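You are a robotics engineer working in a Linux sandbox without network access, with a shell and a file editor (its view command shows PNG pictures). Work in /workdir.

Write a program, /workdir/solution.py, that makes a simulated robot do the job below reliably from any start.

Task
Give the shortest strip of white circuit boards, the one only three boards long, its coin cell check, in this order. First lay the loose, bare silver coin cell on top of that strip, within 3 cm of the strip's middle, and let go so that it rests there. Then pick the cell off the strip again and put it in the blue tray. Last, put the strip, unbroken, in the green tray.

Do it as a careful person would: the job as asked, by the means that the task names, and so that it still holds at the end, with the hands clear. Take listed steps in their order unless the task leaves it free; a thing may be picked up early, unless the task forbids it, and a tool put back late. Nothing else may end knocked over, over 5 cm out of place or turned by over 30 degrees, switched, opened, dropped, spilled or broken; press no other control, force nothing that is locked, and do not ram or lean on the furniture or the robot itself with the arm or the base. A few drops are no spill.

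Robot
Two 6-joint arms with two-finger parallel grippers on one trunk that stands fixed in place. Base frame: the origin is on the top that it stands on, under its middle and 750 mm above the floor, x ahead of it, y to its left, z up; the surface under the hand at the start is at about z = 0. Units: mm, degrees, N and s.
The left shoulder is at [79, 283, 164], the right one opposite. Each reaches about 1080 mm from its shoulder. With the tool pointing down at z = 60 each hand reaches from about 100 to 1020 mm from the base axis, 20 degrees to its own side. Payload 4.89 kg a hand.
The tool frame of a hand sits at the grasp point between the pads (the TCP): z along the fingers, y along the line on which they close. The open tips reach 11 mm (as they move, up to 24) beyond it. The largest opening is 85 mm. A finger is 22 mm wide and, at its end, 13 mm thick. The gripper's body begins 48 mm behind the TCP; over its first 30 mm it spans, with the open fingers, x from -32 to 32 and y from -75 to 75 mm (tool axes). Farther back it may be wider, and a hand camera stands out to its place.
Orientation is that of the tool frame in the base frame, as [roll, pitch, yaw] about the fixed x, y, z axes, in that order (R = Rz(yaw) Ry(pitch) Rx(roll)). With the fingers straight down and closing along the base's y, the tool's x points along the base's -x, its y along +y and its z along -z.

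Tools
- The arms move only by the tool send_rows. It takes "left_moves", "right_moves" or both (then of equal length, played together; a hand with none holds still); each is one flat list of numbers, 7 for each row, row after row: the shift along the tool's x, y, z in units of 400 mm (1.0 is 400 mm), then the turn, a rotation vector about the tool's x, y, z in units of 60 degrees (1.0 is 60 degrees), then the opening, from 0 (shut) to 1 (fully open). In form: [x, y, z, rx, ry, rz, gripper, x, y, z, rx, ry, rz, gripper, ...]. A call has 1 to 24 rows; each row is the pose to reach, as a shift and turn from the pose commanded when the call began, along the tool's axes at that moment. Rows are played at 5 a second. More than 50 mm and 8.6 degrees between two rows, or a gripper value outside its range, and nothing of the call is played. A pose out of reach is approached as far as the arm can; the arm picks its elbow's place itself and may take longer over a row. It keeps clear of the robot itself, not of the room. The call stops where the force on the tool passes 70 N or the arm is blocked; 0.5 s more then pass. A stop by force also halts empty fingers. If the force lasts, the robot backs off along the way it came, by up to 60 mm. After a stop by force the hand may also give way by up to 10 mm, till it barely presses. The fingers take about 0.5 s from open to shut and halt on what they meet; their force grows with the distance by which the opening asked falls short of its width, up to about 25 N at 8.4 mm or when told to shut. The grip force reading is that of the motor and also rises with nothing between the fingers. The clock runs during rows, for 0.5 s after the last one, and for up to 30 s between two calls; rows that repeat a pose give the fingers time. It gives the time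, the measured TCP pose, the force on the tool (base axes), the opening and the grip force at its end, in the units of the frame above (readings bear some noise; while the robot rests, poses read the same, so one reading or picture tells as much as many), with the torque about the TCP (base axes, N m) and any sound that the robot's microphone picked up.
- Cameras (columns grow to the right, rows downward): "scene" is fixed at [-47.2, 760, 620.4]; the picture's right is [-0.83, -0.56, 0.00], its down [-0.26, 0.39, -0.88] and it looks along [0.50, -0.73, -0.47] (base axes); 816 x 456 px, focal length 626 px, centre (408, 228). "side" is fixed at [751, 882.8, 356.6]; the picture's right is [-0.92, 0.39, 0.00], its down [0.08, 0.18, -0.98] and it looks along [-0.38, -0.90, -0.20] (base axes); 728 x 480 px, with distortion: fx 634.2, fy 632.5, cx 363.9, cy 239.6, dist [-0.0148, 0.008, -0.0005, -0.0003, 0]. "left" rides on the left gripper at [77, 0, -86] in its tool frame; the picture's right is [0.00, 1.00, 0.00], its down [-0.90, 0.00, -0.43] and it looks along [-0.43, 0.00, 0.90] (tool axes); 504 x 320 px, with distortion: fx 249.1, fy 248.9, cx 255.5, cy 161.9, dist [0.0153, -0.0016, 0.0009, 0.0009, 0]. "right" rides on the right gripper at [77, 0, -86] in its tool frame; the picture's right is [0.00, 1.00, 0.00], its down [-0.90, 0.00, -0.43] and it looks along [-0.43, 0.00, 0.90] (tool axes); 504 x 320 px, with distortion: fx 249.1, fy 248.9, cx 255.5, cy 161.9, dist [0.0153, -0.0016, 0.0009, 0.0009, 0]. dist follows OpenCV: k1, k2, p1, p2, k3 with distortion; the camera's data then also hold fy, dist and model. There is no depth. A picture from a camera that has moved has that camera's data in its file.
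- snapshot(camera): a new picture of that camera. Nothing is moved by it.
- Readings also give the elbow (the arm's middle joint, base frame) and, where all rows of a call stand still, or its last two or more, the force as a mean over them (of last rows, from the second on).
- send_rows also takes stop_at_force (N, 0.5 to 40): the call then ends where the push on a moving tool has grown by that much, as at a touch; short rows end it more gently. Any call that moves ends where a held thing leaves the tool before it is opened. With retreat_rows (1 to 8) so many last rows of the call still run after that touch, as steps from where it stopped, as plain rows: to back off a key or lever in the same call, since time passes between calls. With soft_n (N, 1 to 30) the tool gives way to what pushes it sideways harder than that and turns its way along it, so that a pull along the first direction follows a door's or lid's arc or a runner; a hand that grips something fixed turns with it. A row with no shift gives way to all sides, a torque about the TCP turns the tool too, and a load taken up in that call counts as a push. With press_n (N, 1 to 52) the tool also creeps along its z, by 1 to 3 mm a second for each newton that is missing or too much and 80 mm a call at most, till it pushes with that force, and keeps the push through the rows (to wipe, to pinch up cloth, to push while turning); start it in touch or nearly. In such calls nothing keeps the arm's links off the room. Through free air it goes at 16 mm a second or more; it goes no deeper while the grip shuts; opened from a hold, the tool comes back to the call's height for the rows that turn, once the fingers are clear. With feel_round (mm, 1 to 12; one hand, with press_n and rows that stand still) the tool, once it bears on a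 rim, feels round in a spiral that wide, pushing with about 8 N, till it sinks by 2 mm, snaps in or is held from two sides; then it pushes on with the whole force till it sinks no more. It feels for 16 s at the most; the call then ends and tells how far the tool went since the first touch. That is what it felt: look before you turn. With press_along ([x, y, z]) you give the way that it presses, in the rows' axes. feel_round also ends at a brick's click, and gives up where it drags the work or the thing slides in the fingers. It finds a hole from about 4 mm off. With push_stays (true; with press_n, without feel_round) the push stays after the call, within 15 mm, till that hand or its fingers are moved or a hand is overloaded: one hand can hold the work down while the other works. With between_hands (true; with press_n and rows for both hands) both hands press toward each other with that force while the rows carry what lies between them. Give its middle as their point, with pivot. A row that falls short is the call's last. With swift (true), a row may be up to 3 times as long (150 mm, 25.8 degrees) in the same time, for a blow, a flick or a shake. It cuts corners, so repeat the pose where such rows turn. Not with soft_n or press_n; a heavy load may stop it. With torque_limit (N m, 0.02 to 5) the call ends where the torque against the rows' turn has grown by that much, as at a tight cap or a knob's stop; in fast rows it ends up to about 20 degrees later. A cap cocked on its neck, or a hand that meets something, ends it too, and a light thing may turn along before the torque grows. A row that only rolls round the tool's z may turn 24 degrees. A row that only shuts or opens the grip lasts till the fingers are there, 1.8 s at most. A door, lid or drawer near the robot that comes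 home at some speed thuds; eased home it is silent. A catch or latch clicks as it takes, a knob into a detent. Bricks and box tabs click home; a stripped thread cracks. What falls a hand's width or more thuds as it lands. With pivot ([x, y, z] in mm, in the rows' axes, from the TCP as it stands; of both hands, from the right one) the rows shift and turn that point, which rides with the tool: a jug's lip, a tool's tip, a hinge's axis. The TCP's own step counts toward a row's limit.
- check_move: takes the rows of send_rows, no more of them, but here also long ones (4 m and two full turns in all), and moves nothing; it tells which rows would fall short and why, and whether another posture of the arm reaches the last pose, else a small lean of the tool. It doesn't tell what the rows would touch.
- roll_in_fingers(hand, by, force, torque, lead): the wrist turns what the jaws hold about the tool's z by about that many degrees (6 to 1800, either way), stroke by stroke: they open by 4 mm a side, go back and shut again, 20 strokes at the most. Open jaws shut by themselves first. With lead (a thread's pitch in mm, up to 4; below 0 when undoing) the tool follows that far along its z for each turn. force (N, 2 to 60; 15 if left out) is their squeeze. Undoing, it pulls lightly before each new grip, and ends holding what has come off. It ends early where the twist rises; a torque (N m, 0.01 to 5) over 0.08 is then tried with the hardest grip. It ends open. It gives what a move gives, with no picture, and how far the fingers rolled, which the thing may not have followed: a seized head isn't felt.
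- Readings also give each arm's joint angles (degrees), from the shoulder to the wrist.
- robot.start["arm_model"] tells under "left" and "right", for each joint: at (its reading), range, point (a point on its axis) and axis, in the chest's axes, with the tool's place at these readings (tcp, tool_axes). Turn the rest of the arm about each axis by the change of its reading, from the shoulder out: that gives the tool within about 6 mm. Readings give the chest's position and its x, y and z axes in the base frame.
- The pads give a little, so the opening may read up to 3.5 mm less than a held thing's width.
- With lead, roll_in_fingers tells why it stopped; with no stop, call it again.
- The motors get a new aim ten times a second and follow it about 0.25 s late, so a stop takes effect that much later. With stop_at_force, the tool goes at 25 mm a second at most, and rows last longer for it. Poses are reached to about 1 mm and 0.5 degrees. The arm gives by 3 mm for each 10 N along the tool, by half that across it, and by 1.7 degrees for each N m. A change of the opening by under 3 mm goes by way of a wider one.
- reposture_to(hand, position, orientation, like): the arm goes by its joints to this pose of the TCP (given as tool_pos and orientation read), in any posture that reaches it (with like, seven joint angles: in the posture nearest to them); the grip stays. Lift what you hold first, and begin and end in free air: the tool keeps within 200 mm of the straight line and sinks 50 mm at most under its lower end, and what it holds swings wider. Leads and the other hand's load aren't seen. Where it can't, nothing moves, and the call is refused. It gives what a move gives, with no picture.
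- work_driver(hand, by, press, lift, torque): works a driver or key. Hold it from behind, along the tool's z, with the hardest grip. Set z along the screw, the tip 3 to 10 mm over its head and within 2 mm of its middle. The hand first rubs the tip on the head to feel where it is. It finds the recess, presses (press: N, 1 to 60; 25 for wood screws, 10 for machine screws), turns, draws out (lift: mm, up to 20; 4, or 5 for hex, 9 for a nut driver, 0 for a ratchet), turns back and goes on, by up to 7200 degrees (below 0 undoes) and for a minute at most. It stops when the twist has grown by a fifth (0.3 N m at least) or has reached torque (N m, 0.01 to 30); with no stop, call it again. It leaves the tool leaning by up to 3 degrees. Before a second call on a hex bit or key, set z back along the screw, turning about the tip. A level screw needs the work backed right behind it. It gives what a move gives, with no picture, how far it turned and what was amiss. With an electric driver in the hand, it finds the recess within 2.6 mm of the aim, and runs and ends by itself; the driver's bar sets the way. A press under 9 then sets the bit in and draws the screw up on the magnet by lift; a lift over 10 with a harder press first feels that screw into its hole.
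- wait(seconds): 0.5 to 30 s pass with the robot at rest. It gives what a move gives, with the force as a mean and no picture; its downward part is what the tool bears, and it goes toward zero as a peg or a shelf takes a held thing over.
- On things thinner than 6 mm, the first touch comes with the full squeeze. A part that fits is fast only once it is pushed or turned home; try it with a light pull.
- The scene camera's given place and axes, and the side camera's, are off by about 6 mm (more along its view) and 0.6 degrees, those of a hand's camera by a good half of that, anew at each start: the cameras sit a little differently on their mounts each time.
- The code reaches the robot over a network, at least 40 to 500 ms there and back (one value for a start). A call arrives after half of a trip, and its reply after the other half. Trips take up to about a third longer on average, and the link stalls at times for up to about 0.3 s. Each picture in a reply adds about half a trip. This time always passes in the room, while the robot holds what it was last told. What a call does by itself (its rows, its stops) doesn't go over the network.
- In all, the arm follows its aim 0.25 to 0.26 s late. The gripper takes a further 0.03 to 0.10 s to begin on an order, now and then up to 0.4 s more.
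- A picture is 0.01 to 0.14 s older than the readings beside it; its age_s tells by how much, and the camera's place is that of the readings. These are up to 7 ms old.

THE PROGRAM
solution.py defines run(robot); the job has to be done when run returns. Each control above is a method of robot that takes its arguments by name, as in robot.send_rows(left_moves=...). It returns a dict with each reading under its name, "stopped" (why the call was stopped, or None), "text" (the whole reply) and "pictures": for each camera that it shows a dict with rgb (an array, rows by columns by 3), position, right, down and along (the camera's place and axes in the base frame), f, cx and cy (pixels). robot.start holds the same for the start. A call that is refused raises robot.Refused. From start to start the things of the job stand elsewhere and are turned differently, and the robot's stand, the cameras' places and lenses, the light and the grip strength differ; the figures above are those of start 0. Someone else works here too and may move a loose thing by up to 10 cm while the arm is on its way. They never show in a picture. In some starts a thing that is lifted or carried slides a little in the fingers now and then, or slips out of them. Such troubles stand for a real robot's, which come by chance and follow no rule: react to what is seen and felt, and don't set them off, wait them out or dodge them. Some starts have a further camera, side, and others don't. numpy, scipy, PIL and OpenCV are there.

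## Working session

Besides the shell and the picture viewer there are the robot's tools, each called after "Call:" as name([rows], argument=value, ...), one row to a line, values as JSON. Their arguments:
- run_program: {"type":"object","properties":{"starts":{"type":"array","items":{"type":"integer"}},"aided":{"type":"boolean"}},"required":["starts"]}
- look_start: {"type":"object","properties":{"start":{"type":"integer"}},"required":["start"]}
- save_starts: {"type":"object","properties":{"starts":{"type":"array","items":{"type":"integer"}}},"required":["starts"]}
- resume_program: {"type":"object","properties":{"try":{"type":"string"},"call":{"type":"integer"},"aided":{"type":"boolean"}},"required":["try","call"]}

Start 0 reads:
time_s: 0.0
left_tool_pos: [644.9, 365.8, 279.2]
left_orientation: [180.0, 0.0, -180.0]
left_contact_force: [-0.9, 0.6, 0.2]
left_ft_torque: [0.0, -0.01, 0.01]
left_grip_width: 85.3
left_gripper_force: 0.1
left_joint angles: [-7.9, 11.4, 0.0, 87.2, 98.7, 90.0, -7.9]
left_elbow: [144.9, 423.2, 580.6]
right_tool_pos: [564.5, -199.2, 286.0]
right_orientation: [-180.0, 0.0, -180.0]
right_contact_force: [-0.1, 0.3, -0.2]
right_ft_torque: [0.01, -0.01, 0.02]
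right_grip_width: 85.3
right_gripper_force: 0.1
right_joint angles: [9.6, 6.3, 0.0, 92.2, 98.5, 90.0, 9.6]
right_elbow: [104.1, -404.4, 586.9]
chest position: [-0.0, -0.1, 164.1]
chest axes: [[1.0, 0.0, 0.0], [0.0, 1.0, 0.0], [0.0, 0.0, 1.0]]
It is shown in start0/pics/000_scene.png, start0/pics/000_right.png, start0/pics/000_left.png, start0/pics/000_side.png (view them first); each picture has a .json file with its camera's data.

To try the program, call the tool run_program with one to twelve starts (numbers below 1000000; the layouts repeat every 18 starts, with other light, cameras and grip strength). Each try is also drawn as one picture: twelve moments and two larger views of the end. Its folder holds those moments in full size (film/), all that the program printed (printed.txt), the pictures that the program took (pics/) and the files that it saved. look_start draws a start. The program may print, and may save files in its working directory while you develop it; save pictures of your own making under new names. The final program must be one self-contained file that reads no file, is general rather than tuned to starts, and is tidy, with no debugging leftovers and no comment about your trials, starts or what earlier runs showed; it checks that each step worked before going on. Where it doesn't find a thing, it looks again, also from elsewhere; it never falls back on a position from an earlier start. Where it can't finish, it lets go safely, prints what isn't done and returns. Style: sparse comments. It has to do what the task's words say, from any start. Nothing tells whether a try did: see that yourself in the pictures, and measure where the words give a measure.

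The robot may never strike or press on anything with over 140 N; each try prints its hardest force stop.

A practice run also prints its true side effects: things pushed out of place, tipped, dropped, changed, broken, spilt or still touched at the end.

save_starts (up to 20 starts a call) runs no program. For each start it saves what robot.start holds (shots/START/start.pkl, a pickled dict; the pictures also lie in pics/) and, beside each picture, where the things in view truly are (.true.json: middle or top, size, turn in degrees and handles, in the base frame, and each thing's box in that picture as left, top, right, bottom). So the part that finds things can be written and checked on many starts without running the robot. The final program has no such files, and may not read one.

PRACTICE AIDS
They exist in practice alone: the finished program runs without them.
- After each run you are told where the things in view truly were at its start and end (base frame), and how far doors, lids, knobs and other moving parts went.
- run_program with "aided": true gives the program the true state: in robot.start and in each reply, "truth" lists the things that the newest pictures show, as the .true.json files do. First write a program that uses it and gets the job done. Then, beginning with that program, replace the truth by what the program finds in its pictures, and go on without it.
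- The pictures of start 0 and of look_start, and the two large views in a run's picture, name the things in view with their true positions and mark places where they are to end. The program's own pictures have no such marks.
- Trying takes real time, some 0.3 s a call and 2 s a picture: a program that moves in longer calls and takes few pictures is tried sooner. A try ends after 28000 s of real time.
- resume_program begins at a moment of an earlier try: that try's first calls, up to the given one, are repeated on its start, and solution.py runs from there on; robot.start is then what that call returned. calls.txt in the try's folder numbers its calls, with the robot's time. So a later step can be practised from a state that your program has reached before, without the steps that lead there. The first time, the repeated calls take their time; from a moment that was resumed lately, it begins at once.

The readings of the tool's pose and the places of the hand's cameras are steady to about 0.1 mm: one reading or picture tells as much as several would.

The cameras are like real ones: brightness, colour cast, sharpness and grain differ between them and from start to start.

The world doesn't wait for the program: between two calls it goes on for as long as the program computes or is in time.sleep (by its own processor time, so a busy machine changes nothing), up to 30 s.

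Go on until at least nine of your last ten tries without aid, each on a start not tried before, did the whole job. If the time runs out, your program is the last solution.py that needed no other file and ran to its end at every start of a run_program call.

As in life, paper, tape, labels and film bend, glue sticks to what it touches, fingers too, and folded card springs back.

```bash
cd /workdir; ls -laR . | head -50; for f in start0/pics/*.json; do echo $f; cat $f; echo; done; nproc; free -g; python3 -V; python3 -c "import cv2, scipy, numpy; print(cv2.__version__, scipy.__version__, numpy.__version__)"
```

```text
.:
total 16
drwxr-xr-x  4 agent agent 4096 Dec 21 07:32 .
drwxr-xr-x 22 root  root  4096 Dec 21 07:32 ..
drwxr-xr-x  2 agent agent 4096 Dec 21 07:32 pics
drwxr-xr-x  3 agent agent 4096 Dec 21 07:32 start0

./pics:
total 8
drwxr-xr-x 2 agent agent 4096 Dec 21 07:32 .
drwxr-xr-x 4 agent agent 4096 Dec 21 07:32 ..

./start0:
total 12
drwxr-xr-x 3 agent agent 4096 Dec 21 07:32 .
drwxr-xr-x 4 agent agent 4096 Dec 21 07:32 ..
drwxr-xr-x 2 agent agent 4096 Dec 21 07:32 pics

./start0/pics:
total 1524
drwxr-xr-x 2 agent agent   4096 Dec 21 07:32 .
drwxr-xr-x 3 agent agent   4096 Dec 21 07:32 ..
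-rw-r--r-- 1 agent agent    271 Jan  1  1970 000_left.json
-rw-r--r-- 1 agent agent 261379 Jan  1  1970 000_left.png
-rw-r--r-- 1 agent agent    273 Jan  1  1970 000_right.json
-rw-r--r-- 1 agent agent 238004 Jan  1  1970 000_right.png
-rw-r--r-- 1 agent agent    194 Jan  1  1970 000_scene.json
-rw-r--r-- 1 agent agent 556316 Jan  1  1970 000_scene.png
-rw-r--r-- 1 agent agent    274 Jan  1  1970 000_side.json
-rw-r--r-- 1 agent agent 471972 Jan  1  1970 000_side.png
start0/pics/000_left.json
{"position": [567.9, 365.7, 367.0], "right": [0.0004, 1.0, -0.0012], "down": [0.9027, 0.0001, 0.4302], "along": [0.4302, -0.0011, -0.9027], "f": 249.1, "cx": 255.5, "cy": 161.9, "fy": 248.9, "dist": [0.0153, -0.0016, 0.0009, 0.0009, 0], "model": "radial", "age_s": 0.027}
start0/pics/000_right.json
{"position": [488.5, -200.0, 372.1], "right": [0.0005, 1.0, -0.0006], "down": [0.9027, -0.0001, 0.4302], "along": [0.4302, -0.0008, -0.9027], "f": 249.1, "cx": 255.5, "cy": 161.9, "fy": 248.9, "dist": [0.0153, -0.0016, 0.0009, 0.0009, 0], "model": "radial", "age_s": 0.029}
start0/pics/000_scene.json
{"position": [-47.2, 760.0, 620.4], "right": [-0.828, -0.5608, 0.0], "down": [-0.2619, 0.3866, -0.8843], "along": [0.4959, -0.7321, -0.467], "f": 626.4, "cx": 408.0, "cy": 228.0, "age_s": 0.034}
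start0/pics/000_side.json
{"position": [751.0, 882.8, 356.6], "right": [-0.9216, 0.3881, 0.0], "down": [0.0773, 0.1836, -0.9799], "along": [-0.3803, -0.9031, -0.1992], "f": 634.2, "cx": 363.9, "cy": 239.6, "fy": 632.5, "dist": [-0.0148, 0.008, -0.0005, -0.0003, 0], "model": "radial", "age_s": 0.022}
2
               total        used        free      shared  buff/cache   available
Mem:               3           0           3           0           0           3
Swap:              0           0           0
Python 3.13.15
4.12.0 1.16.1 2.3.5
```

View /workdir/start0/pics/000_scene.png

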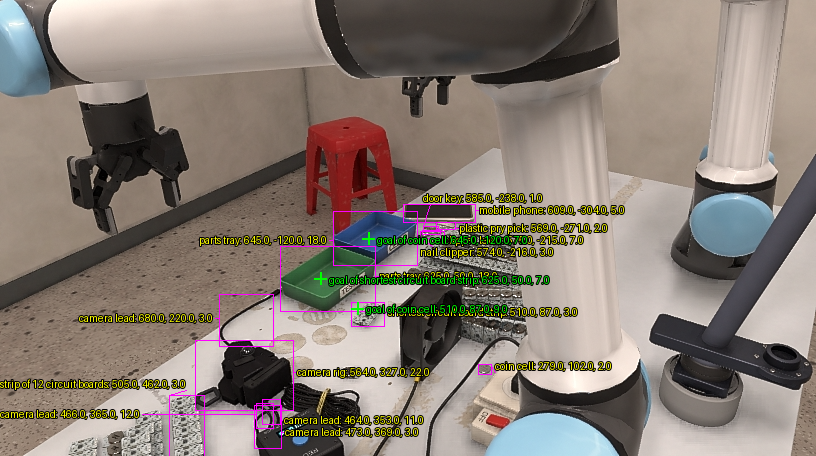

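View /workdir/start0/pics/000_right.png

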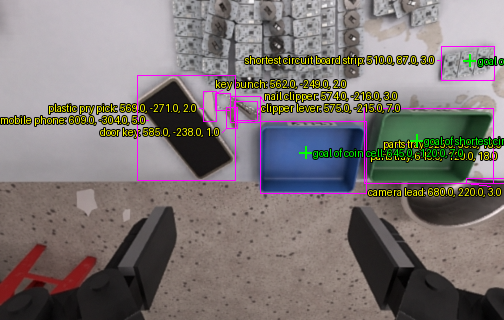

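View /workdir/start0/pics/000_left.png

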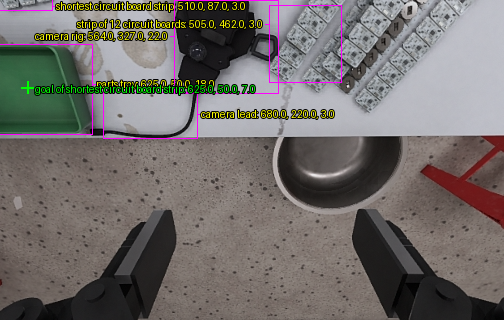

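View /workdir/start0/pics/000_side.png

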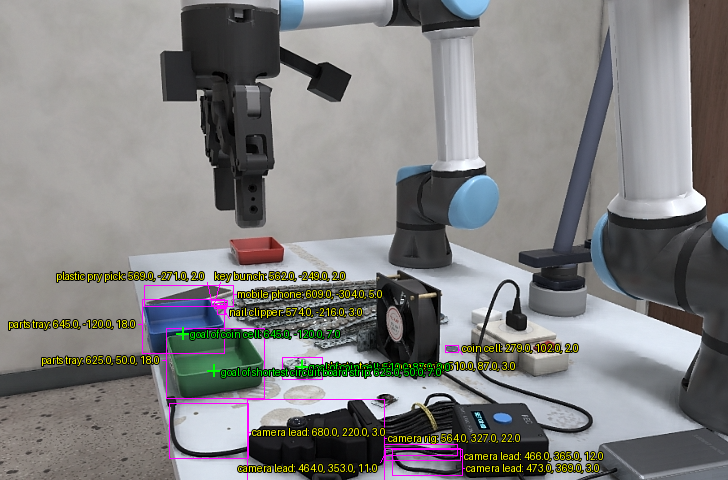

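Call:
save_starts(starts=[0,1,2,3,4,5,6,7,8,9,10,11,12,13,14,15,16,17])

```text
shots/0: start.pkl, pics/000_scene.true.json, pics/000_right.true.json, pics/000_left.true.json, pics/000_side.true.json
shots/1: start.pkl, pics/000_scene.true.json, pics/000_right.true.json, pics/000_left.true.json, pics/000_side.true.json
shots/2: start.pkl, pics/000_scene.true.json, pics/000_right.true.json, pics/000_left.true.json, pics/000_side.true.json
shots/3: start.pkl, pics/000_scene.true.json, pics/000_right.true.json, pics/000_left.true.json, pics/000_side.true.json
shots/4: start.pkl, pics/000_scene.true.json, pics/000_right.true.json, pics/000_left.true.json, pics/000_side.true.json
shots/5: start.pkl, pics/000_scene.true.json, pics/000_right.true.json, pics/000_left.true.json, pics/000_side.true.json
shots/6: start.pkl, pics/000_scene.true.json, pics/000_right.true.json, pics/000_left.true.json, pics/000_side.true.json
shots/7: start.pkl, pics/000_scene.true.json, pics/000_right.true.json, pics/000_left.true.json, pics/000_side.true.json
shots/8: start.pkl, pics/000_scene.true.json, pics/000_right.true.json, pics/000_left.true.json, pics/000_side.true.json
shots/9: start.pkl, pics/000_scene.true.json, pics/000_right.true.json, pics/000_left.true.json, pics/000_side.true.json
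shots/10: start.pkl, pics/000_scene.true.json, pics/000_right.true.json, pics/000_left.true.json, pics/000_side.true.json
shots/11: start.pkl, pics/000_scene.true.json, pics/000_right.true.json, pics/000_left.true.json, pics/000_side.true.json
shots/12: start.pkl, pics/000_scene.true.json, pics/000_right.true.json, pics/000_left.true.json, pics/000_side.true.json
shots/13: start.pkl, pics/000_scene.true.json, pics/000_right.true.json, pics/000_left.true.json, pics/000_side.true.json
shots/14: start.pkl, pics/000_scene.true.json, pics/000_right.true.json, pics/000_left.true.json, pics/000_side.true.json
shots/15: start.pkl, pics/000_scene.true.json, pics/000_right.true.json, pics/000_left.true.json, pics/000_side.true.json
shots/16: start.pkl, pics/000_scene.true.json, pics/000_right.true.json, pics/000_left.true.json, pics/000_side.true.json
shots/17: start.pkl, pics/000_scene.true.json, pics/000_right.true.json, pics/000_left.true.json, pics/000_side.true.json
```

```bash
cd /workdir; ls -R shots/0; cat shots/0/pics/000_scene.true.json; echo; python3 -c "
import pickle
d=pickle.load(open('shots/0/start.pkl','rb'))
for k,v in d.items():
    if k=='pictures':
        for c,p in v.items(): print(c,{a:(b.shape if hasattr(b,'shape') else b) for a,b in p.items()})
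    else: print(k,repr(v))
"
```

```text
shots/0:
pics
start.pkl

shots/0/pics:
000_left.json
000_left.png
000_left.true.json
000_right.json
000_right.png
000_right.true.json
000_scene.json
000_scene.png
000_scene.true.json
000_side.json
000_side.png
000_side.true.json
{"time_s": 0.0, "things": [{"name": "coin cell", "centre": [279.0, 102.0, 2.0], "size": [20.0, 20.0, 3.0], "yaw": 171.0, "tilt": 0, "foot_top_z": [0.0, 3.0], "box": [478, 364, 491, 374]}, {"name": "shortest circuit board strip", "centre": [510.0, 87.0, 3.0], "size": [34.0, 63.0, 6.0], "yaw": 9.0, "tilt": 180, "foot_top_z": [0.0, 6.0], "box": [351, 302, 384, 326]}, {"name": "parts tray", "centre": [645.0, -120.0, 18.0], "size": [150.0, 110.0, 35.0], "yaw": 90.0, "tilt": 0, "foot_top_z": [0.0, 35.0], "box": [333, 211, 417, 265]}, {"name": "parts tray", "centre": [625.0, 50.0, 18.0], "size": [150.0, 110.0, 35.0], "yaw": 90.0, "tilt": 0, "foot_top_z": [0.0, 35.0], "box": [280, 246, 375, 311]}, {"name": "clipper lever", "centre": [575.0, -215.0, 7.0], "moves": "turns", "axis": [-0.81, 0.58, 0.0], "pivot": [582.0, -204.0, 9.0], "now": -0.0, "shut_open": [0.0, 35.0], "box": [422, 230, 440, 234]}, {"name": "nail clipper", "centre": [574.0, -216.0, 3.0], "moves": "turns", "axis": [-0.81, 0.58, 0.0], "pivot": [558.0, -237.0, 1.0], "now": 0.0, "shut_open": [-100.0, 100.0], "box": [420, 231, 444, 238]}, {"name": "camera rig", "centre": [564.0, 327.0, 22.0], "size": [132.0, 129.0, 44.0], "yaw": 90.0, "tilt": 0, "foot_top_z": [0.0, 44.0], "box": [195, 340, 293, 410]}, {"name": "door key", "centre": [585.0, -238.0, 1.0], "moves": "turns", "axis": [-0.21, 0.98, 0.0], "pivot": [574.0, -240.0, 1.0], "now": 0.0, "shut_open": [-100.0, 100.0], "box": [423, 226, 438, 231]}, {"name": "key bunch", "centre": [562.0, -249.0, 2.0],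 "size": [23.0, 23.0, 3.0], "yaw": 90.0, "tilt": 0, "foot_top_z": [0.0, 3.0]}, {"name": "plastic pry pick", "centre": [569.0, -271.0, 2.0], "size": [18.0, 44.0, 4.0], "yaw": 90.0, "tilt": 0, "foot_top_z": [0.0, 4.0], "box": [436, 222, 455, 229]}, {"name": "mobile phone", "centre": [609.0, -304.0, 5.0], "size": [78.0, 158.0, 10.0], "yaw": 122.0, "tilt": 0, "foot_top_z": [0.0, 10.0], "box": [403, 204, 475, 222]}, {"name": "camera lead", "centre": [680.0, 220.0, 3.0], "corners": [[627.0, 280.0, 8.0], [689.0, 134.0, 3.0], [689.0, 134.0, 3.0], [667.0, 267.0, 3.0]], "top_z": 8.0, "box": [219, 294, 273, 346]}, {"name": "camera lead", "centre": [466.0, 365.0, 12.0], "corners": [[433.0, 385.0, 14.0], [502.0, 349.0, 12.0], [502.0, 349.0, 12.0], [433.0, 385.0, 14.0]], "top_z": 14.0, "box": [256, 403, 273, 428]}, {"name": "strip of 12 circuit boards", "centre": [505.0, 462.0, 3.0], "size": [34.0, 252.0, 6.0], "yaw": -123.0, "tilt": 180, "foot_top_z": [0.0, 6.0], "box": [169, 395, 204, 456]}, {"name": "camera lead", "centre": [464.0, 353.0, 11.0], "corners": [[429.0, 372.0, 12.0], [501.0, 338.0, 12.0], [501.0, 338.0, 12.0], [429.0, 372.0, 12.0]], "top_z": 12.0, "box": [262, 399, 280, 424]}, {"name": "camera lead", "centre": [473.0, 369.0, 3.0], "corners": [[438.0, 398.0, 8.0], [480.0, 327.0, 2.0], [489.0, 345.0, 2.0], [452.0, 397.0, 5.0]], "top_z": 8.0, "box": [254, 405, 281, 448]}]}
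stopped None
text 'time_s: 0.0\nleft_tool_pos: [644.9, 365.8, 279.2]\nleft_orientation: [180.0, 0.0, -180.0]\nleft_contact_force: [-0.9, 0.6, 0.2]\nleft_ft_torque: [0.0, -0.01, 0.01]\nleft_grip_width: 85.3\nleft_gripper_force: 0.1\nleft_joint angles: [-7.9, 11.4, 0.0, 87.2, 98.7, 90.0, -7.9]\nleft_elbow: [144.9, 423.2, 580.6]\nright_tool_pos: [564.5, -199.2, 286.0]\nright_orientation: [-180.0, 0.0, -180.0]\nright_contact_force: [-0.1, 0.3, -0.2]\nright_ft_torque: [0.01, -0.01, 0.02]\nright_grip_width: 85.3\nright_gripper_force: 0.1\nright_joint angles: [9.6, 6.3, 0.0, 92.2, 98.5, 90.0, 9.6]\nright_elbow: [104.1, -404.4, 586.9]\nchest position: [-0.0, -0.1, 164.1]\nchest axes: [[1.0, 0.0, 0.0], [0.0, 1.0, 0.0], [0.0, 0.0, 1.0]]'
time_s 0.0
left_tool_pos [644.9, 365.8, 279.2]
left_orientation [180.0, 0.0, -180.0]
left_contact_force [-0.9, 0.6, 0.2]
left_ft_torque [0.0, -0.01, 0.01]
left_grip_width 85.3
left_gripper_force 0.1
left_joint angles [-7.9, 11.4, 0.0, 87.2, 98.7, 90.0, -7.9]
left_elbow [144.9, 423.2, 580.6]
right_tool_pos [564.5, -199.2, 286.0]
right_orientation [-180.0, 0.0, -180.0]
right_contact_force [-0.1, 0.3, -0.2]
right_ft_torque [0.01, -0.01, 0.02]
right_grip_width 85.3
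right_gripper_force 0.1
right_joint angles [9.6, 6.3, 0.0, 92.2, 98.5, 90.0, 9.6]
right_elbow [104.1, -404.4, 586.9]
chest position [-0.0, -0.1, 164.1]
chest axes [[1.0, 0.0, 0.0], [0.0, 1.0, 0.0], [0.0, 0.0, 1.0]]
scene {'position': (3,), 'right': (3,), 'down': (3,), 'along': (3,), 'f': 626.4, 'cx': 408.0, 'cy': 228.0, 'age_s': 0.034, 'rgb': (456, 816, 3)}
right {'position': (3,), 'right': (3,), 'down': (3,), 'along': (3,), 'f': 249.1, 'cx': 255.5, 'cy': 161.9, 'fy': 248.9, 'dist': (5,), 'model': 'radial', 'age_s': 0.029, 'rgb': (320, 504, 3)}
left {'position': (3,), 'right': (3,), 'down': (3,), 'along': (3,), 'f': 249.1, 'cx': 255.5, 'cy': 161.9, 'fy': 248.9, 'dist': (5,), 'model': 'radial', 'age_s': 0.027, 'rgb': (320, 504, 3)}
side {'position': (3,), 'right': (3,), 'down': (3,), 'along': (3,), 'f': 634.2, 'cx': 363.9, 'cy': 239.6, 'fy': 632.5, 'dist': (5,), 'model': 'radial', 'age_s': 0.022, 'rgb': (480, 728, 3)}
arm_model {'left': {'at': [-7.89, 11.44, 0.0, 87.25, 98.7, 90.0, -7.89], 'range': [[-170.0, 170.0], [-95.0, 112.0], [0.0, 0.0], [2.0, 164.0], [-66.0, 273.0], [-170.0, 170.0], [-175.0, 175.0]], 'point': [[60.0, 420.0, 0.0], [79.0, 283.3, 0.0], [79.0, 283.3, 0.0], [144.5, 424.6, 416.6], [528.3, 477.9, 357.3], [545.8, 352.1, 357.3], [644.8, 365.8, 257.3]], 'axis': [[0.0, 0.0, -1.0], [-0.1373, 0.9905, 0.0], [0.0, 0.0, 0.0], [-0.1373, 0.9905, 0.0], [0.1373, -0.9905, 0.0], [0.9905, 0.1373, 0.0001], [-0.0001, 0.0001, 1.0]], 'slides': [False, False, False, False, False, False, False], 'tcp': [644.8, 365.8, 115.3], 'tool_axes': [[-1.0, 0.0, -0.0001], [0.0, 1.0, -0.0001], [0.0001, -0.0001, -1.0]]}, 'right': {'at': [9.55, 6.29, 0.0, 92.24, 98.55, 90.0, 9.55], 'range': [[-170.0, 170.0], [-95.0, 112.0], [0.0, 0.0], [2.0, 164.0], [-66.0, 273.0], [-170.0, 170.0], [-175.0,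 175.0]], 'point': [[60.0, -420.0, 0.0], [37.1, -283.9, 0.0], [37.1, -283.9, 0.0], [104.8, -405.4, 422.5], [487.1, -341.0, 364.3], [466.0, -215.8, 364.3], [564.6, -199.2, 264.3]], 'axis': [[0.0, 0.0, 1.0], [-0.1659, 0.9861, 0.0], [0.0, 0.0, 0.0], [-0.1659, 0.9861, 0.0], [0.1659, -0.9861, 0.0], [-0.9861, -0.1659, -0.0001], [0.0001, 0.0001, -1.0]], 'slides': [False, False, False, False, False, False, False], 'tcp': [564.6, -199.2, 122.2], 'tool_axes': [[-1.0, 0.0, -0.0001], [0.0, 1.0, 0.0001], [0.0001, 0.0001, -1.0]]}}
```

```bash
cd /workdir; cat > truth.py <<'E'
import json,glob,pickle,numpy as np
def truth(s):
    out={}
    for f in sorted(glob.glob(f'shots/{s}/pics/*.true.json')):
        cam=f.split('_')[-1].split('.')[0]
        for t in json.load(open(f))['things']:
            k=(t['name'],tuple(t['centre']))
            out.setdefault(k,dict(t,cams=[]))['cams'].append(cam)
    return list(out.values())
if __name__=='__main__':
  for s in range(18):
    d=pickle.load(open(f'shots/{s}/start.pkl','rb'))
    print('==',s,d['left_tool_pos'],d['right_tool_pos'],d['left_orientation'],d['right_orientation'],list(d['pictures']),d['pictures']['scene']['position'],d['arm_model']['left']['point'][0], d['chest position'])
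    for t in truth(s):
        if any(w in t['name'] for w in('coin','short','tray','strip')): print('   ',t['name'],t['centre'],t.get('size'),t.get('yaw'),t.get('tilt'),t['cams'])
E
python3 truth.py
```

```text
== 0 [644.9, 365.8, 279.2] [564.5, -199.2, 286.0] [180.0, 0.0, -180.0] [-180.0, 0.0, -180.0] ['scene', 'right', 'left', 'side'] [-47.2 760.  620.4] [60.0, 420.0, 0.0] [-0.0, -0.1, 164.1]
    coin cell [279.0, 102.0, 2.0] [20.0, 20.0, 3.0] 171.0 0 ['left', 'right', 'scene', 'side']
    shortest circuit board strip [510.0, 87.0, 3.0] [34.0, 63.0, 6.0] 9.0 180 ['left', 'right', 'scene', 'side']
    parts tray [645.0, -120.0, 18.0] [150.0, 110.0, 35.0] 90.0 0 ['left', 'right', 'scene', 'side']
    parts tray [625.0, 50.0, 18.0] [150.0, 110.0, 35.0] 90.0 0 ['left', 'right', 'scene', 'side']
    strip of 12 circuit boards [505.0, 462.0, 3.0] [34.0, 252.0, 6.0] -123.0 180 ['left', 'right', 'scene', 'side']
== 1 [601.7, 162.3, 251.7] [668.9, -314.3, 265.5] [-180.0, 0.0, 180.0] [180.0, 0.0, -180.0] ['scene', 'right', 'left', 'side'] [202.1 331.6 836.9] [60.0, 420.0, 0.0] [-0.2, -0.1, 164.1]
    coin cell [466.0, 83.0, 2.0] [20.0, 20.0, 3.0] 146.0 0 ['left', 'right', 'scene', 'side']
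    shortest circuit board strip [560.0, -13.0, 3.0] [34.0, 63.0, 6.0] 9.0 180 ['left', 'right', 'scene', 'side']
    parts tray [695.0, -220.0, 18.0] [150.0, 110.0, 35.0] 90.0 0 ['left', 'right', 'scene', 'side']
    parts tray [675.0, -50.0, 18.0] [150.0, 110.0, 35.0] 90.0 0 ['left', 'right', 'scene', 'side']
== 2 [489.3, 274.2, 355.9] [629.3, -228.3, 281.9] [-180.0, 0.0, 180.0] [-180.0, 0.0, 180.0] ['scene', 'right', 'left', 'side'] [ 993.9 -296.4  735.6] [60.0, 420.0, 0.0] [-0.0, 0.1, 163.8]
    coin cell [534.0, 16.0, 2.0] [20.0, 20.0, 3.0] 98.0 0 ['left', 'right', 'scene', 'side']
    shortest circuit board strip [560.0, 87.0, 3.0] [34.0, 63.0, 6.0] 9.0 180 ['left', 'right', 'scene', 'side']
    parts tray [695.0, -120.0, 18.0] [150.0, 110.0, 35.0] 90.0 0 ['left', 'right', 'scene', 'side']
    parts tray [675.0, 50.0, 18.0] [150.0, 110.0, 35.0] 90.0 0 ['left', 'right', 'scene', 'side']
    strip of 13 circuit boards [437.0, -246.0, 15.0] [34.0, 273.0, 6.0] -94.0 177 ['left', 'right', 'scene', 'side']
    strip of 14 circuit boards [429.0, -210.0, 16.0] [34.0, 294.0, 6.0] -91.0 176 ['left', 'right', 'scene', 'side']
    strip of 13 circuit boards [416.0, -218.0, 27.0] [34.0, 273.0, 6.0] 74.0 4 ['left', 'right', 'scene', 'side']
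    strip of 14 circuit boards [440.0, -215.0, 9.0] [34.0, 294.0, 6.0] 91.0 0 ['left', 'right', 'scene', 'side']
    strip of 14 circuit boards [443.0, -250.0, 3.0] [34.0, 294.0, 6.0] -92.0 180 ['left', 'right', 'scene', 'side']
    strip of 15 circuit boards [442.0, -208.0, 3.0] [34.0, 315.0, 6.0] -89.0 180 ['left', 'right', 'scene', 'side']
== 3 [557.4, 379.1, 355.0] [576.8, -189.4, 302.7] [-180.0, 0.0, 180.0] [-180.0, 0.0, 180.0] ['scene', 'right', 'left', 'side'] [1008.4  292.4  798. ] [60.0, 420.0, 0.0] [0.0, 0.1, 164.0]
    coin cell [487.0, 202.0, 2.0] [20.0, 20.0, 3.0] 47.0 0 ['left', 'right', 'scene', 'side']
    shortest circuit board strip [560.0, 137.0, 3.0] [34.0, 63.0, 6.0] 9.0 180 ['left', 'right', 'scene', 'side']
    parts tray [695.0, -70.0, 18.0] [150.0, 110.0, 35.0] 90.0 0 ['left', 'right', 'scene', 'side']
    parts tray [675.0, 100.0, 18.0] [150.0, 110.0, 35.0] 90.0 0 ['left', 'right', 'scene', 'side']
    strip of 13 circuit boards [437.0, -196.0, 15.0] [34.0, 273.0, 6.0] -94.0 177 ['left', 'right', 'scene', 'side']
    strip of 13 circuit boards [416.0, -168.0, 27.0] [34.0, 273.0, 6.0] 74.0 4 ['left', 'right', 'scene', 'side']
    strip of 14 circuit boards [429.0, -160.0, 16.0] [34.0, 294.0, 6.0] -91.0 176 ['left', 'right', 'scene', 'side']
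    strip of 14 circuit boards [440.0, -165.0, 9.0] [34.0, 294.0, 6.0] 91.0 0 ['left', 'right', 'scene', 'side']
    strip of 13 circuit boards [435.0, -207.0, 9.0] [34.0, 273.0, 6.0] 88.0 0 ['left', 'right', 'scene', 'side']
    strip of 14 circuit boards [443.0, -200.0, 3.0] [34.0, 294.0, 6.0] -92.0 180 ['left', 'right', 'scene', 'side']
== 4 [560.1, 381.3, 329.9] [556.3, -74.2, 255.9] [-180.0, 0.0, 180.0] [-180.0, 0.0, -180.0] ['scene', 'right', 'left', 'side'] [878.5 419.2 820.8] [60.0, 420.0, 0.0] [-0.0, 0.1, 164.0]
    coin cell [585.0, 310.0, 2.0] [20.0, 20.0, 3.0] -26.0 0 ['left', 'right', 'scene', 'side']
    shortest circuit board strip [510.0, 187.0, 3.0] [34.0, 63.0, 6.0] 9.0 180 ['left', 'right', 'scene', 'side']
    parts tray [645.0, -20.0, 18.0] [150.0, 110.0, 35.0] 90.0 0 ['left', 'right', 'scene', 'side']
    parts tray [625.0, 150.0, 18.0] [150.0, 110.0, 35.0] 90.0 0 ['left', 'right', 'scene', 'side']
    strip of 14 circuit boards [379.0, -110.0, 16.0] [34.0, 294.0, 6.0] -91.0 176 ['left', 'right', 'scene', 'side']
    strip of 15 circuit boards [392.0, -71.0, 4.0] [34.0, 315.0, 6.0] -87.0 176 ['left', 'right', 'scene', 'side']
    strip of 14 circuit boards [373.0, -51.0, 17.0] [34.0, 294.0, 6.0] -82.0 179 ['left', 'right', 'scene', 'side']
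    strip of 14 circuit boards [390.0, -115.0, 9.0] [34.0, 294.0, 6.0] 91.0 0 ['left', 'right', 'scene', 'side']
    strip of 13 circuit boards [366.0, -118.0, 27.0] [34.0, 273.0, 6.0] 74.0 4 ['left', 'right', 'scene', 'side']
    strip of 13 circuit boards [387.0, -146.0, 15.0] [34.0, 273.0, 6.0] -94.0 177 ['left', 'right', 'scene', 'side']
== 5 [611.1, 280.7, 261.5] [536.6, -162.8, 289.3] [180.0, 0.0, 180.0] [-180.0, 0.0, -180.0] ['scene', 'right', 'left', 'side'] [1116.9 -281.6  621.5] [60.0, 420.0, 0.0] [0.0, 0.1, 163.8]
    coin cell [594.0, 148.0, 2.0] [20.0, 20.0, 3.0] -103.0 0 ['left', 'right', 'scene', 'side']
    shortest circuit board strip [560.0, 87.0, 3.0] [34.0, 63.0, 6.0] 9.0 180 ['left', 'right', 'scene', 'side']
    parts tray [695.0, -120.0, 18.0] [150.0, 110.0, 35.0] 90.0 0 ['left', 'right', 'scene', 'side']
    parts tray [675.0, 50.0, 18.0] [150.0, 110.0, 35.0] 90.0 0 ['left', 'right', 'scene', 'side']
    strip of 14 circuit boards [423.0, -151.0, 17.0] [34.0, 294.0, 6.0] -82.0 179 ['left', 'right', 'scene', 'side']
    strip of 13 circuit boards [416.0, -218.0, 27.0] [34.0, 273.0, 6.0] 74.0 4 ['left', 'right', 'scene', 'side']
    strip of 14 circuit boards [429.0, -210.0, 16.0] [34.0, 294.0, 6.0] -91.0 176 ['left', 'right', 'scene', 'side']
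== 6 [523.7, 288.0, 325.3] [536.4, -164.6, 302.5] [-180.0, 0.0, 180.0] [180.0, 0.0, -180.0] ['scene', 'right', 'left', 'side'] [1082.5  268.8  720.1] [60.0, 420.0, 0.0] [0.1, -0.2, 163.9]
    coin cell [501.0, 112.0, 2.0] [20.0, 20.0, 3.0] 46.0 0 ['left', 'right', 'scene', 'side']
    shortest circuit board strip [560.0, 87.0, 3.0] [34.0, 63.0, 6.0] 9.0 180 ['left', 'right', 'scene', 'side']
    parts tray [695.0, -120.0, 18.0] [150.0, 110.0, 35.0] 90.0 0 ['left', 'right', 'scene', 'side']
    parts tray [675.0, 50.0, 18.0] [150.0, 110.0, 35.0] 90.0 0 ['left', 'right', 'scene', 'side']
    strip of 13 circuit boards [416.0, -218.0, 27.0] [34.0, 273.0, 6.0] 74.0 4 ['left', 'right', 'scene', 'side']
    strip of 14 circuit boards [423.0, -151.0, 17.0] [34.0, 294.0, 6.0] -82.0 179 ['left', 'right', 'scene', 'side']
    strip of 14 circuit boards [429.0, -210.0, 16.0] [34.0, 294.0, 6.0] -91.0 176 ['left', 'right', 'scene', 'side']
    strip of 15 circuit boards [431.0, -148.0, 9.0] [34.0, 315.0, 6.0] -87.0 178 ['left', 'right', 'scene', 'side']
    strip of 15 circuit boards [442.0, -171.0, 4.0] [34.0, 315.0, 6.0] -87.0 176 ['left', 'right', 'scene', 'side']
    strip of 13 circuit boards [437.0, -246.0, 15.0] [34.0, 273.0, 6.0] -94.0 177 ['left', 'right', 'scene', 'side']
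    strip of 14 circuit boards [440.0, -215.0, 9.0] [34.0, 294.0, 6.0] 91.0 0 ['left', 'right', 'scene', 'side']
    strip of 14 circuit boards [421.0, -181.0, 12.0] [34.0, 294.0, 6.0] 94.0 3 ['left', 'right', 'scene', 'side']
    strip of 11 circuit boards [395.0, -182.0, 23.0] [34.0, 231.0, 6.0] 87.0 1 ['left', 'right', 'scene', 'side']
    strip of 15 circuit boards [442.0, -208.0, 3.0] [34.0, 315.0, 6.0] -89.0 180 ['left', 'right', 'scene', 'side']
== 7 [582.8, 330.3, 296.3] [620.5, -249.0, 337.8] [-180.0, 0.0, 180.0] [-180.0, 0.0, 180.0] ['scene', 'right', 'left', 'side'] [ 207.7 -379.1  813. ] [60.0, 420.0, 0.0] [0.0, 0.1, 163.9]
    coin cell [515.0, 57.0, 2.0] [20.0, 20.0, 3.0] -154.0 0 ['left', 'right', 'scene', 'side']
    shortest circuit board strip [560.0, 87.0, 3.0] [34.0, 63.0, 6.0] 9.0 180 ['left', 'right', 'scene', 'side']
    parts tray [695.0, -120.0, 18.0] [150.0, 110.0, 35.0] 90.0 0 ['left', 'right', 'scene', 'side']
    parts tray [675.0, 50.0, 18.0] [150.0, 110.0, 35.0] 90.0 0 ['left', 'right', 'scene', 'side']
    strip of 12 circuit boards [555.0, 462.0, 3.0] [34.0, 252.0, 6.0] -123.0 180 ['left', 'right', 'scene', 'side']
    strip of 10 circuit boards [537.0, 474.0, 9.0] [34.0, 210.0, 6.0] -125.0 180 ['left', 'right', 'scene', 'side']
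== 8 [569.0, 232.9, 313.9] [632.3, -229.4, 267.4] [180.0, 0.0, 180.0] [180.0, 0.0, -180.0] ['scene', 'right', 'left', 'side'] [955.9 -52.4 792.6] [60.0, 420.0, 0.0] [0.1, 0.1, 164.1]
    coin cell [574.0, 187.0, 2.0] [20.0, 20.0, 3.0] -26.0 0 ['left', 'right', 'scene', 'side']
    shortest circuit board strip [510.0, 87.0, 3.0] [34.0, 63.0, 6.0] 9.0 180 ['left', 'right', 'scene', 'side']
    parts tray [645.0, -120.0, 18.0] [150.0, 110.0, 35.0] 90.0 0 ['left', 'right', 'scene', 'side']
    parts tray [625.0, 50.0, 18.0] [150.0, 110.0, 35.0] 90.0 0 ['left', 'right', 'scene', 'side']
== 9 [657.1, 306.0, 264.0] [653.3, -243.5, 291.0] [180.0, 0.0, -180.0] [-180.0, 0.0, 180.0] ['scene', 'right', 'left', 'side'] [1047.8  244.4  745.4] [60.0, 420.0, 0.0] [0.0, -0.1, 163.9]
    coin cell [610.0, 204.0, 2.0] [20.0, 20.0, 3.0] 124.0 0 ['left', 'right', 'scene', 'side']
    shortest circuit board strip [560.0, 87.0, 3.0] [34.0, 63.0, 6.0] 9.0 180 ['left', 'right', 'scene', 'side']
    parts tray [695.0, -120.0, 18.0] [150.0, 110.0, 35.0] 90.0 0 ['left', 'right', 'scene', 'side']
    parts tray [675.0, 50.0, 18.0] [150.0, 110.0, 35.0] 90.0 0 ['left', 'right', 'scene', 'side']
== 10 [682.8, 290.7, 263.4] [615.4, -237.2, 282.4] [180.0, 0.0, -180.0] [-180.0, 0.0, -180.0] ['scene', 'right', 'left', 'side'] [1147.3   47.9  750.7] [60.0, 420.0, 0.0] [-0.1, -0.1, 164.0]
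    coin cell [653.0, 132.0, 2.0] [20.0, 20.0, 3.0] 143.0 0 ['left', 'right', 'scene', 'side']
    shortest circuit board strip [560.0, -13.0, 3.0] [34.0, 63.0, 6.0] 9.0 180 ['left', 'right', 'scene', 'side']
    parts tray [695.0, -220.0, 18.0] [150.0, 110.0, 35.0] 90.0 0 ['left', 'right', 'scene', 'side']
    parts tray [675.0, -50.0, 18.0] [150.0, 110.0, 35.0] 90.0 0 ['left', 'right', 'scene', 'side']
    strip of 12 circuit boards [555.0, 362.0, 3.0] [34.0, 252.0, 6.0] -123.0 180 ['left', 'right', 'scene', 'side']
    strip of 10 circuit boards [537.0, 374.0, 9.0] [34.0, 210.0, 6.0] -125.0 180 ['left', 'right', 'scene', 'side']
== 11 [602.6, 360.1, 326.0] [548.6, -116.7, 335.1] [180.0, 0.0, 180.0] [180.0, 0.0, -180.0] ['scene', 'right', 'left', 'side'] [1087.6   26.   711.8] [60.0, 420.0, 0.0] [0.2, 0.2, 163.7]
    coin cell [485.0, 205.0, 2.0] [20.0, 20.0, 3.0] 149.0 0 ['left', 'right', 'scene', 'side']
    shortest circuit board strip [510.0, 137.0, 3.0] [34.0, 63.0, 6.0] 9.0 180 ['left', 'right', 'scene', 'side']
    parts tray [645.0, -70.0, 18.0] [150.0, 110.0, 35.0] 90.0 0 ['left', 'right', 'scene', 'side']
    parts tray [625.0, 100.0, 18.0] [150.0, 110.0, 35.0] 90.0 0 ['left', 'right', 'scene', 'side']
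    strip of 13 circuit boards [366.0, -168.0, 27.0] [34.0, 273.0, 6.0] 74.0 4 ['left', 'right', 'scene', 'side']
== 12 [613.0, 327.5, 340.8] [580.9, -263.6, 274.2] [-180.0, 0.0, 180.0] [180.0, 0.0, 180.0] ['scene', 'right', 'left', 'side'] [933.8 200.6 824.2] [60.0, 420.0, 0.0] [0.1, 0.0, 164.1]
    coin cell [493.0, -8.0, 2.0] [20.0, 20.0, 3.0] 75.0 0 ['left', 'right', 'scene', 'side']
    shortest circuit board strip [510.0, 87.0, 3.0] [34.0, 63.0, 6.0] 9.0 180 ['left', 'right', 'scene', 'side']
    parts tray [645.0, -120.0, 18.0] [150.0, 110.0, 35.0] 90.0 0 ['left', 'right', 'scene', 'side']
    parts tray [625.0, 50.0, 18.0] [150.0, 110.0, 35.0] 90.0 0 ['left', 'right', 'scene', 'side']
    strip of 13 circuit boards [387.0, -246.0, 15.0] [34.0, 273.0, 6.0] -94.0 177 ['left', 'right', 'scene', 'side']
    strip of 14 circuit boards [393.0, -250.0, 3.0] [34.0, 294.0, 6.0] -92.0 180 ['left', 'right', 'scene', 'side']
    strip of 13 circuit boards [385.0, -257.0, 9.0] [34.0, 273.0, 6.0] 88.0 0 ['left', 'right', 'scene', 'side']
    strip of 14 circuit boards [390.0, -215.0, 9.0] [34.0, 294.0, 6.0] 91.0 0 ['left', 'right', 'scene', 'side']
    strip of 14 circuit boards [379.0, -210.0, 16.0] [34.0, 294.0, 6.0] -91.0 176 ['left', 'right', 'scene', 'side']
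    strip of 13 circuit boards [366.0, -218.0, 27.0] [34.0, 273.0, 6.0] 74.0 4 ['left', 'right', 'scene', 'side']
== 13 [476.4, 296.5, 315.7] [542.2, -144.0, 268.2] [180.0, 0.0, 180.0] [-180.0, 0.0, -180.0] ['scene', 'right', 'left', 'side'] [1052.   266.8  694.6] [60.0, 420.0, 0.0] [-0.1, 0.0, 164.0]
    coin cell [608.0, 285.0, 2.0] [20.0, 20.0, 3.0] 156.0 0 ['left', 'right', 'scene', 'side']
    shortest circuit board strip [510.0, 137.0, 3.0] [34.0, 63.0, 6.0] 9.0 180 ['left', 'right', 'scene', 'side']
    parts tray [645.0, -70.0, 18.0] [150.0, 110.0, 35.0] 90.0 0 ['left', 'right', 'scene', 'side']
    parts tray [625.0, 100.0, 18.0] [150.0, 110.0, 35.0] 90.0 0 ['left', 'right', 'scene', 'side']
    strip of 14 circuit boards [379.0, -160.0, 16.0] [34.0, 294.0, 6.0] -91.0 176 ['left', 'right', 'scene', 'side']
    strip of 13 circuit boards [366.0, -168.0, 27.0] [34.0, 273.0, 6.0] 74.0 4 ['left', 'right', 'scene', 'side']
    strip of 13 circuit boards [387.0, -196.0, 15.0] [34.0, 273.0, 6.0] -94.0 177 ['left', 'right', 'scene', 'side']
    strip of 14 circuit boards [390.0, -165.0, 9.0] [34.0, 294.0, 6.0] 91.0 0 ['left', 'right', 'scene', 'side']
    strip of 15 circuit boards [392.0, -121.0, 4.0] [34.0, 315.0, 6.0] -87.0 176 ['left', 'right', 'scene', 'side']
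    strip of 15 circuit boards [392.0, -158.0, 3.0] [34.0, 315.0, 6.0] -89.0 180 ['left', 'right', 'scene', 'side']
== 14 [540.9, 301.9, 355.2] [542.5, -143.3, 312.6] [180.0, 0.0, -180.0] [180.0, 0.0, 180.0] ['scene', 'right', 'left', 'side'] [1022.1  243.5  736.3] [60.0, 420.0, 0.0] [0.1, -0.2, 164.0]
    coin cell [593.0, 276.0, 2.0] [20.0, 20.0, 3.0] 19.0 0 ['left', 'right', 'scene', 'side']
    shortest circuit board strip [510.0, 137.0, 3.0] [34.0, 63.0, 6.0] 9.0 180 ['left', 'right', 'scene', 'side']
    parts tray [645.0, -70.0, 18.0] [150.0, 110.0, 35.0] 90.0 0 ['left', 'right', 'scene', 'side']
    parts tray [625.0, 100.0, 18.0] [150.0, 110.0, 35.0] 90.0 0 ['left', 'right', 'scene', 'side']
    strip of 13 circuit boards [366.0, -168.0, 27.0] [34.0, 273.0, 6.0] 74.0 4 ['left', 'right', 'scene', 'side']
    strip of 14 circuit boards [379.0, -160.0, 16.0] [34.0, 294.0, 6.0] -91.0 176 ['left', 'right', 'scene', 'side']
    strip of 13 circuit boards [387.0, -196.0, 15.0] [34.0, 273.0, 6.0] -94.0 177 ['left', 'right', 'scene', 'side']
    strip of 14 circuit boards [390.0, -165.0, 9.0] [34.0, 294.0, 6.0] 91.0 0 ['left', 'right', 'scene', 'side']
    strip of 14 circuit boards [373.0, -101.0, 17.0] [34.0, 294.0, 6.0] -82.0 179 ['left', 'right', 'scene', 'side']
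    strip of 15 circuit boards [392.0, -121.0, 4.0] [34.0, 315.0, 6.0] -87.0 176 ['left', 'right', 'scene', 'side']
== 15 [634.9, 277.0, 257.1] [544.6, -133.9, 328.0] [-180.0, 0.0, 180.0] [180.0, 0.0, -180.0] ['scene', 'right', 'left', 'side'] [1026.8 -448.6  574.5] [60.0, 420.0, 0.0] [0.0, 0.1, 164.0]
    coin cell [635.0, 184.0, 2.0] [20.0, 20.0, 3.0] -179.0 0 ['left', 'right', 'scene', 'side']
    shortest circuit board strip [560.0, 87.0, 3.0] [34.0, 63.0, 6.0] 9.0 180 ['left', 'right', 'scene', 'side']
    parts tray [695.0, -120.0, 18.0] [150.0, 110.0, 35.0] 90.0 0 ['left', 'right', 'scene', 'side']
    parts tray [675.0, 50.0, 18.0] [150.0, 110.0, 35.0] 90.0 0 ['left', 'right', 'scene', 'side']
    strip of 12 circuit boards [555.0, 462.0, 3.0] [34.0, 252.0, 6.0] -123.0 180 ['left', 'right', 'scene', 'side']
== 16 [578.4, 334.5, 262.8] [540.3, -151.3, 271.1] [-180.0, 0.0, -180.0] [-180.0, 0.0, 180.0] ['scene', 'right', 'left', 'side'] [192.1 503.3 818.5] [60.0, 420.0, 0.0] [0.1, 0.1, 164.0]
    coin cell [519.0, 55.0, 2.0] [20.0, 20.0, 3.0] -32.0 0 ['left', 'right', 'scene', 'side']
    shortest circuit board strip [560.0, 87.0, 3.0] [34.0, 63.0, 6.0] 9.0 180 ['left', 'right', 'scene', 'side']
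    parts tray [695.0, -120.0, 18.0] [150.0, 110.0, 35.0] 90.0 0 ['left', 'right', 'scene', 'side']
    parts tray [675.0, 50.0, 18.0] [150.0, 110.0, 35.0] 90.0 0 ['left', 'right', 'scene', 'side']
    strip of 14 circuit boards [423.0, -151.0, 17.0] [34.0, 294.0, 6.0] -82.0 179 ['left', 'right', 'scene', 'side']
    strip of 13 circuit boards [416.0, -218.0, 27.0] [34.0, 273.0, 6.0] 74.0 4 ['left', 'right', 'scene', 'side']
    strip of 15 circuit boards [431.0, -148.0, 9.0] [34.0, 315.0, 6.0] -87.0 178 ['left', 'right', 'scene', 'side']
    strip of 14 circuit boards [429.0, -210.0, 16.0] [34.0, 294.0, 6.0] -91.0 176 ['left', 'right', 'scene', 'side']
== 17 [589.1, 368.3, 287.3] [540.8, -149.1, 294.1] [-180.0, 0.0, -180.0] [-180.0, 0.0, -180.0] ['scene', 'right', 'left', 'side'] [937.1 276.4 835. ] [60.0, 420.0, 0.0] [0.1, -0.2, 164.0]
    coin cell [474.0, 178.0, 2.0] [20.0, 20.0, 3.0] -56.0 0 ['left', 'right', 'scene', 'side']
    shortest circuit board strip [510.0, 137.0, 3.0] [34.0, 63.0, 6.0] 9.0 180 ['left', 'right', 'scene', 'side']
    parts tray [645.0, -70.0, 18.0] [150.0, 110.0, 35.0] 90.0 0 ['left', 'right', 'scene', 'side']
    parts tray [625.0, 100.0, 18.0] [150.0, 110.0, 35.0] 90.0 0 ['left', 'right', 'scene', 'side']
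```

```bash
cd /workdir; mkdir -p v; python3 -c "
import pickle,cv2,numpy as np
for g in range(3):
    ims=[]
    for s in range(6*g,6*g+6):
        d=pickle.load(open(f'shots/{s}/start.pkl','rb'))
        im=cv2.resize(d['pictures']['scene']['rgb'][...,::-1].copy(),(816,456))
        cv2.putText(im,str(s),(5,25),0,1,(0,255,255),2); ims.append(im)
    cv2.imwrite(f'v/sc{g}.png',np.vstack([np.hstack(ims[i:i+2]) for i in (0,2,4)]))
"
```

```text
(no output)
```

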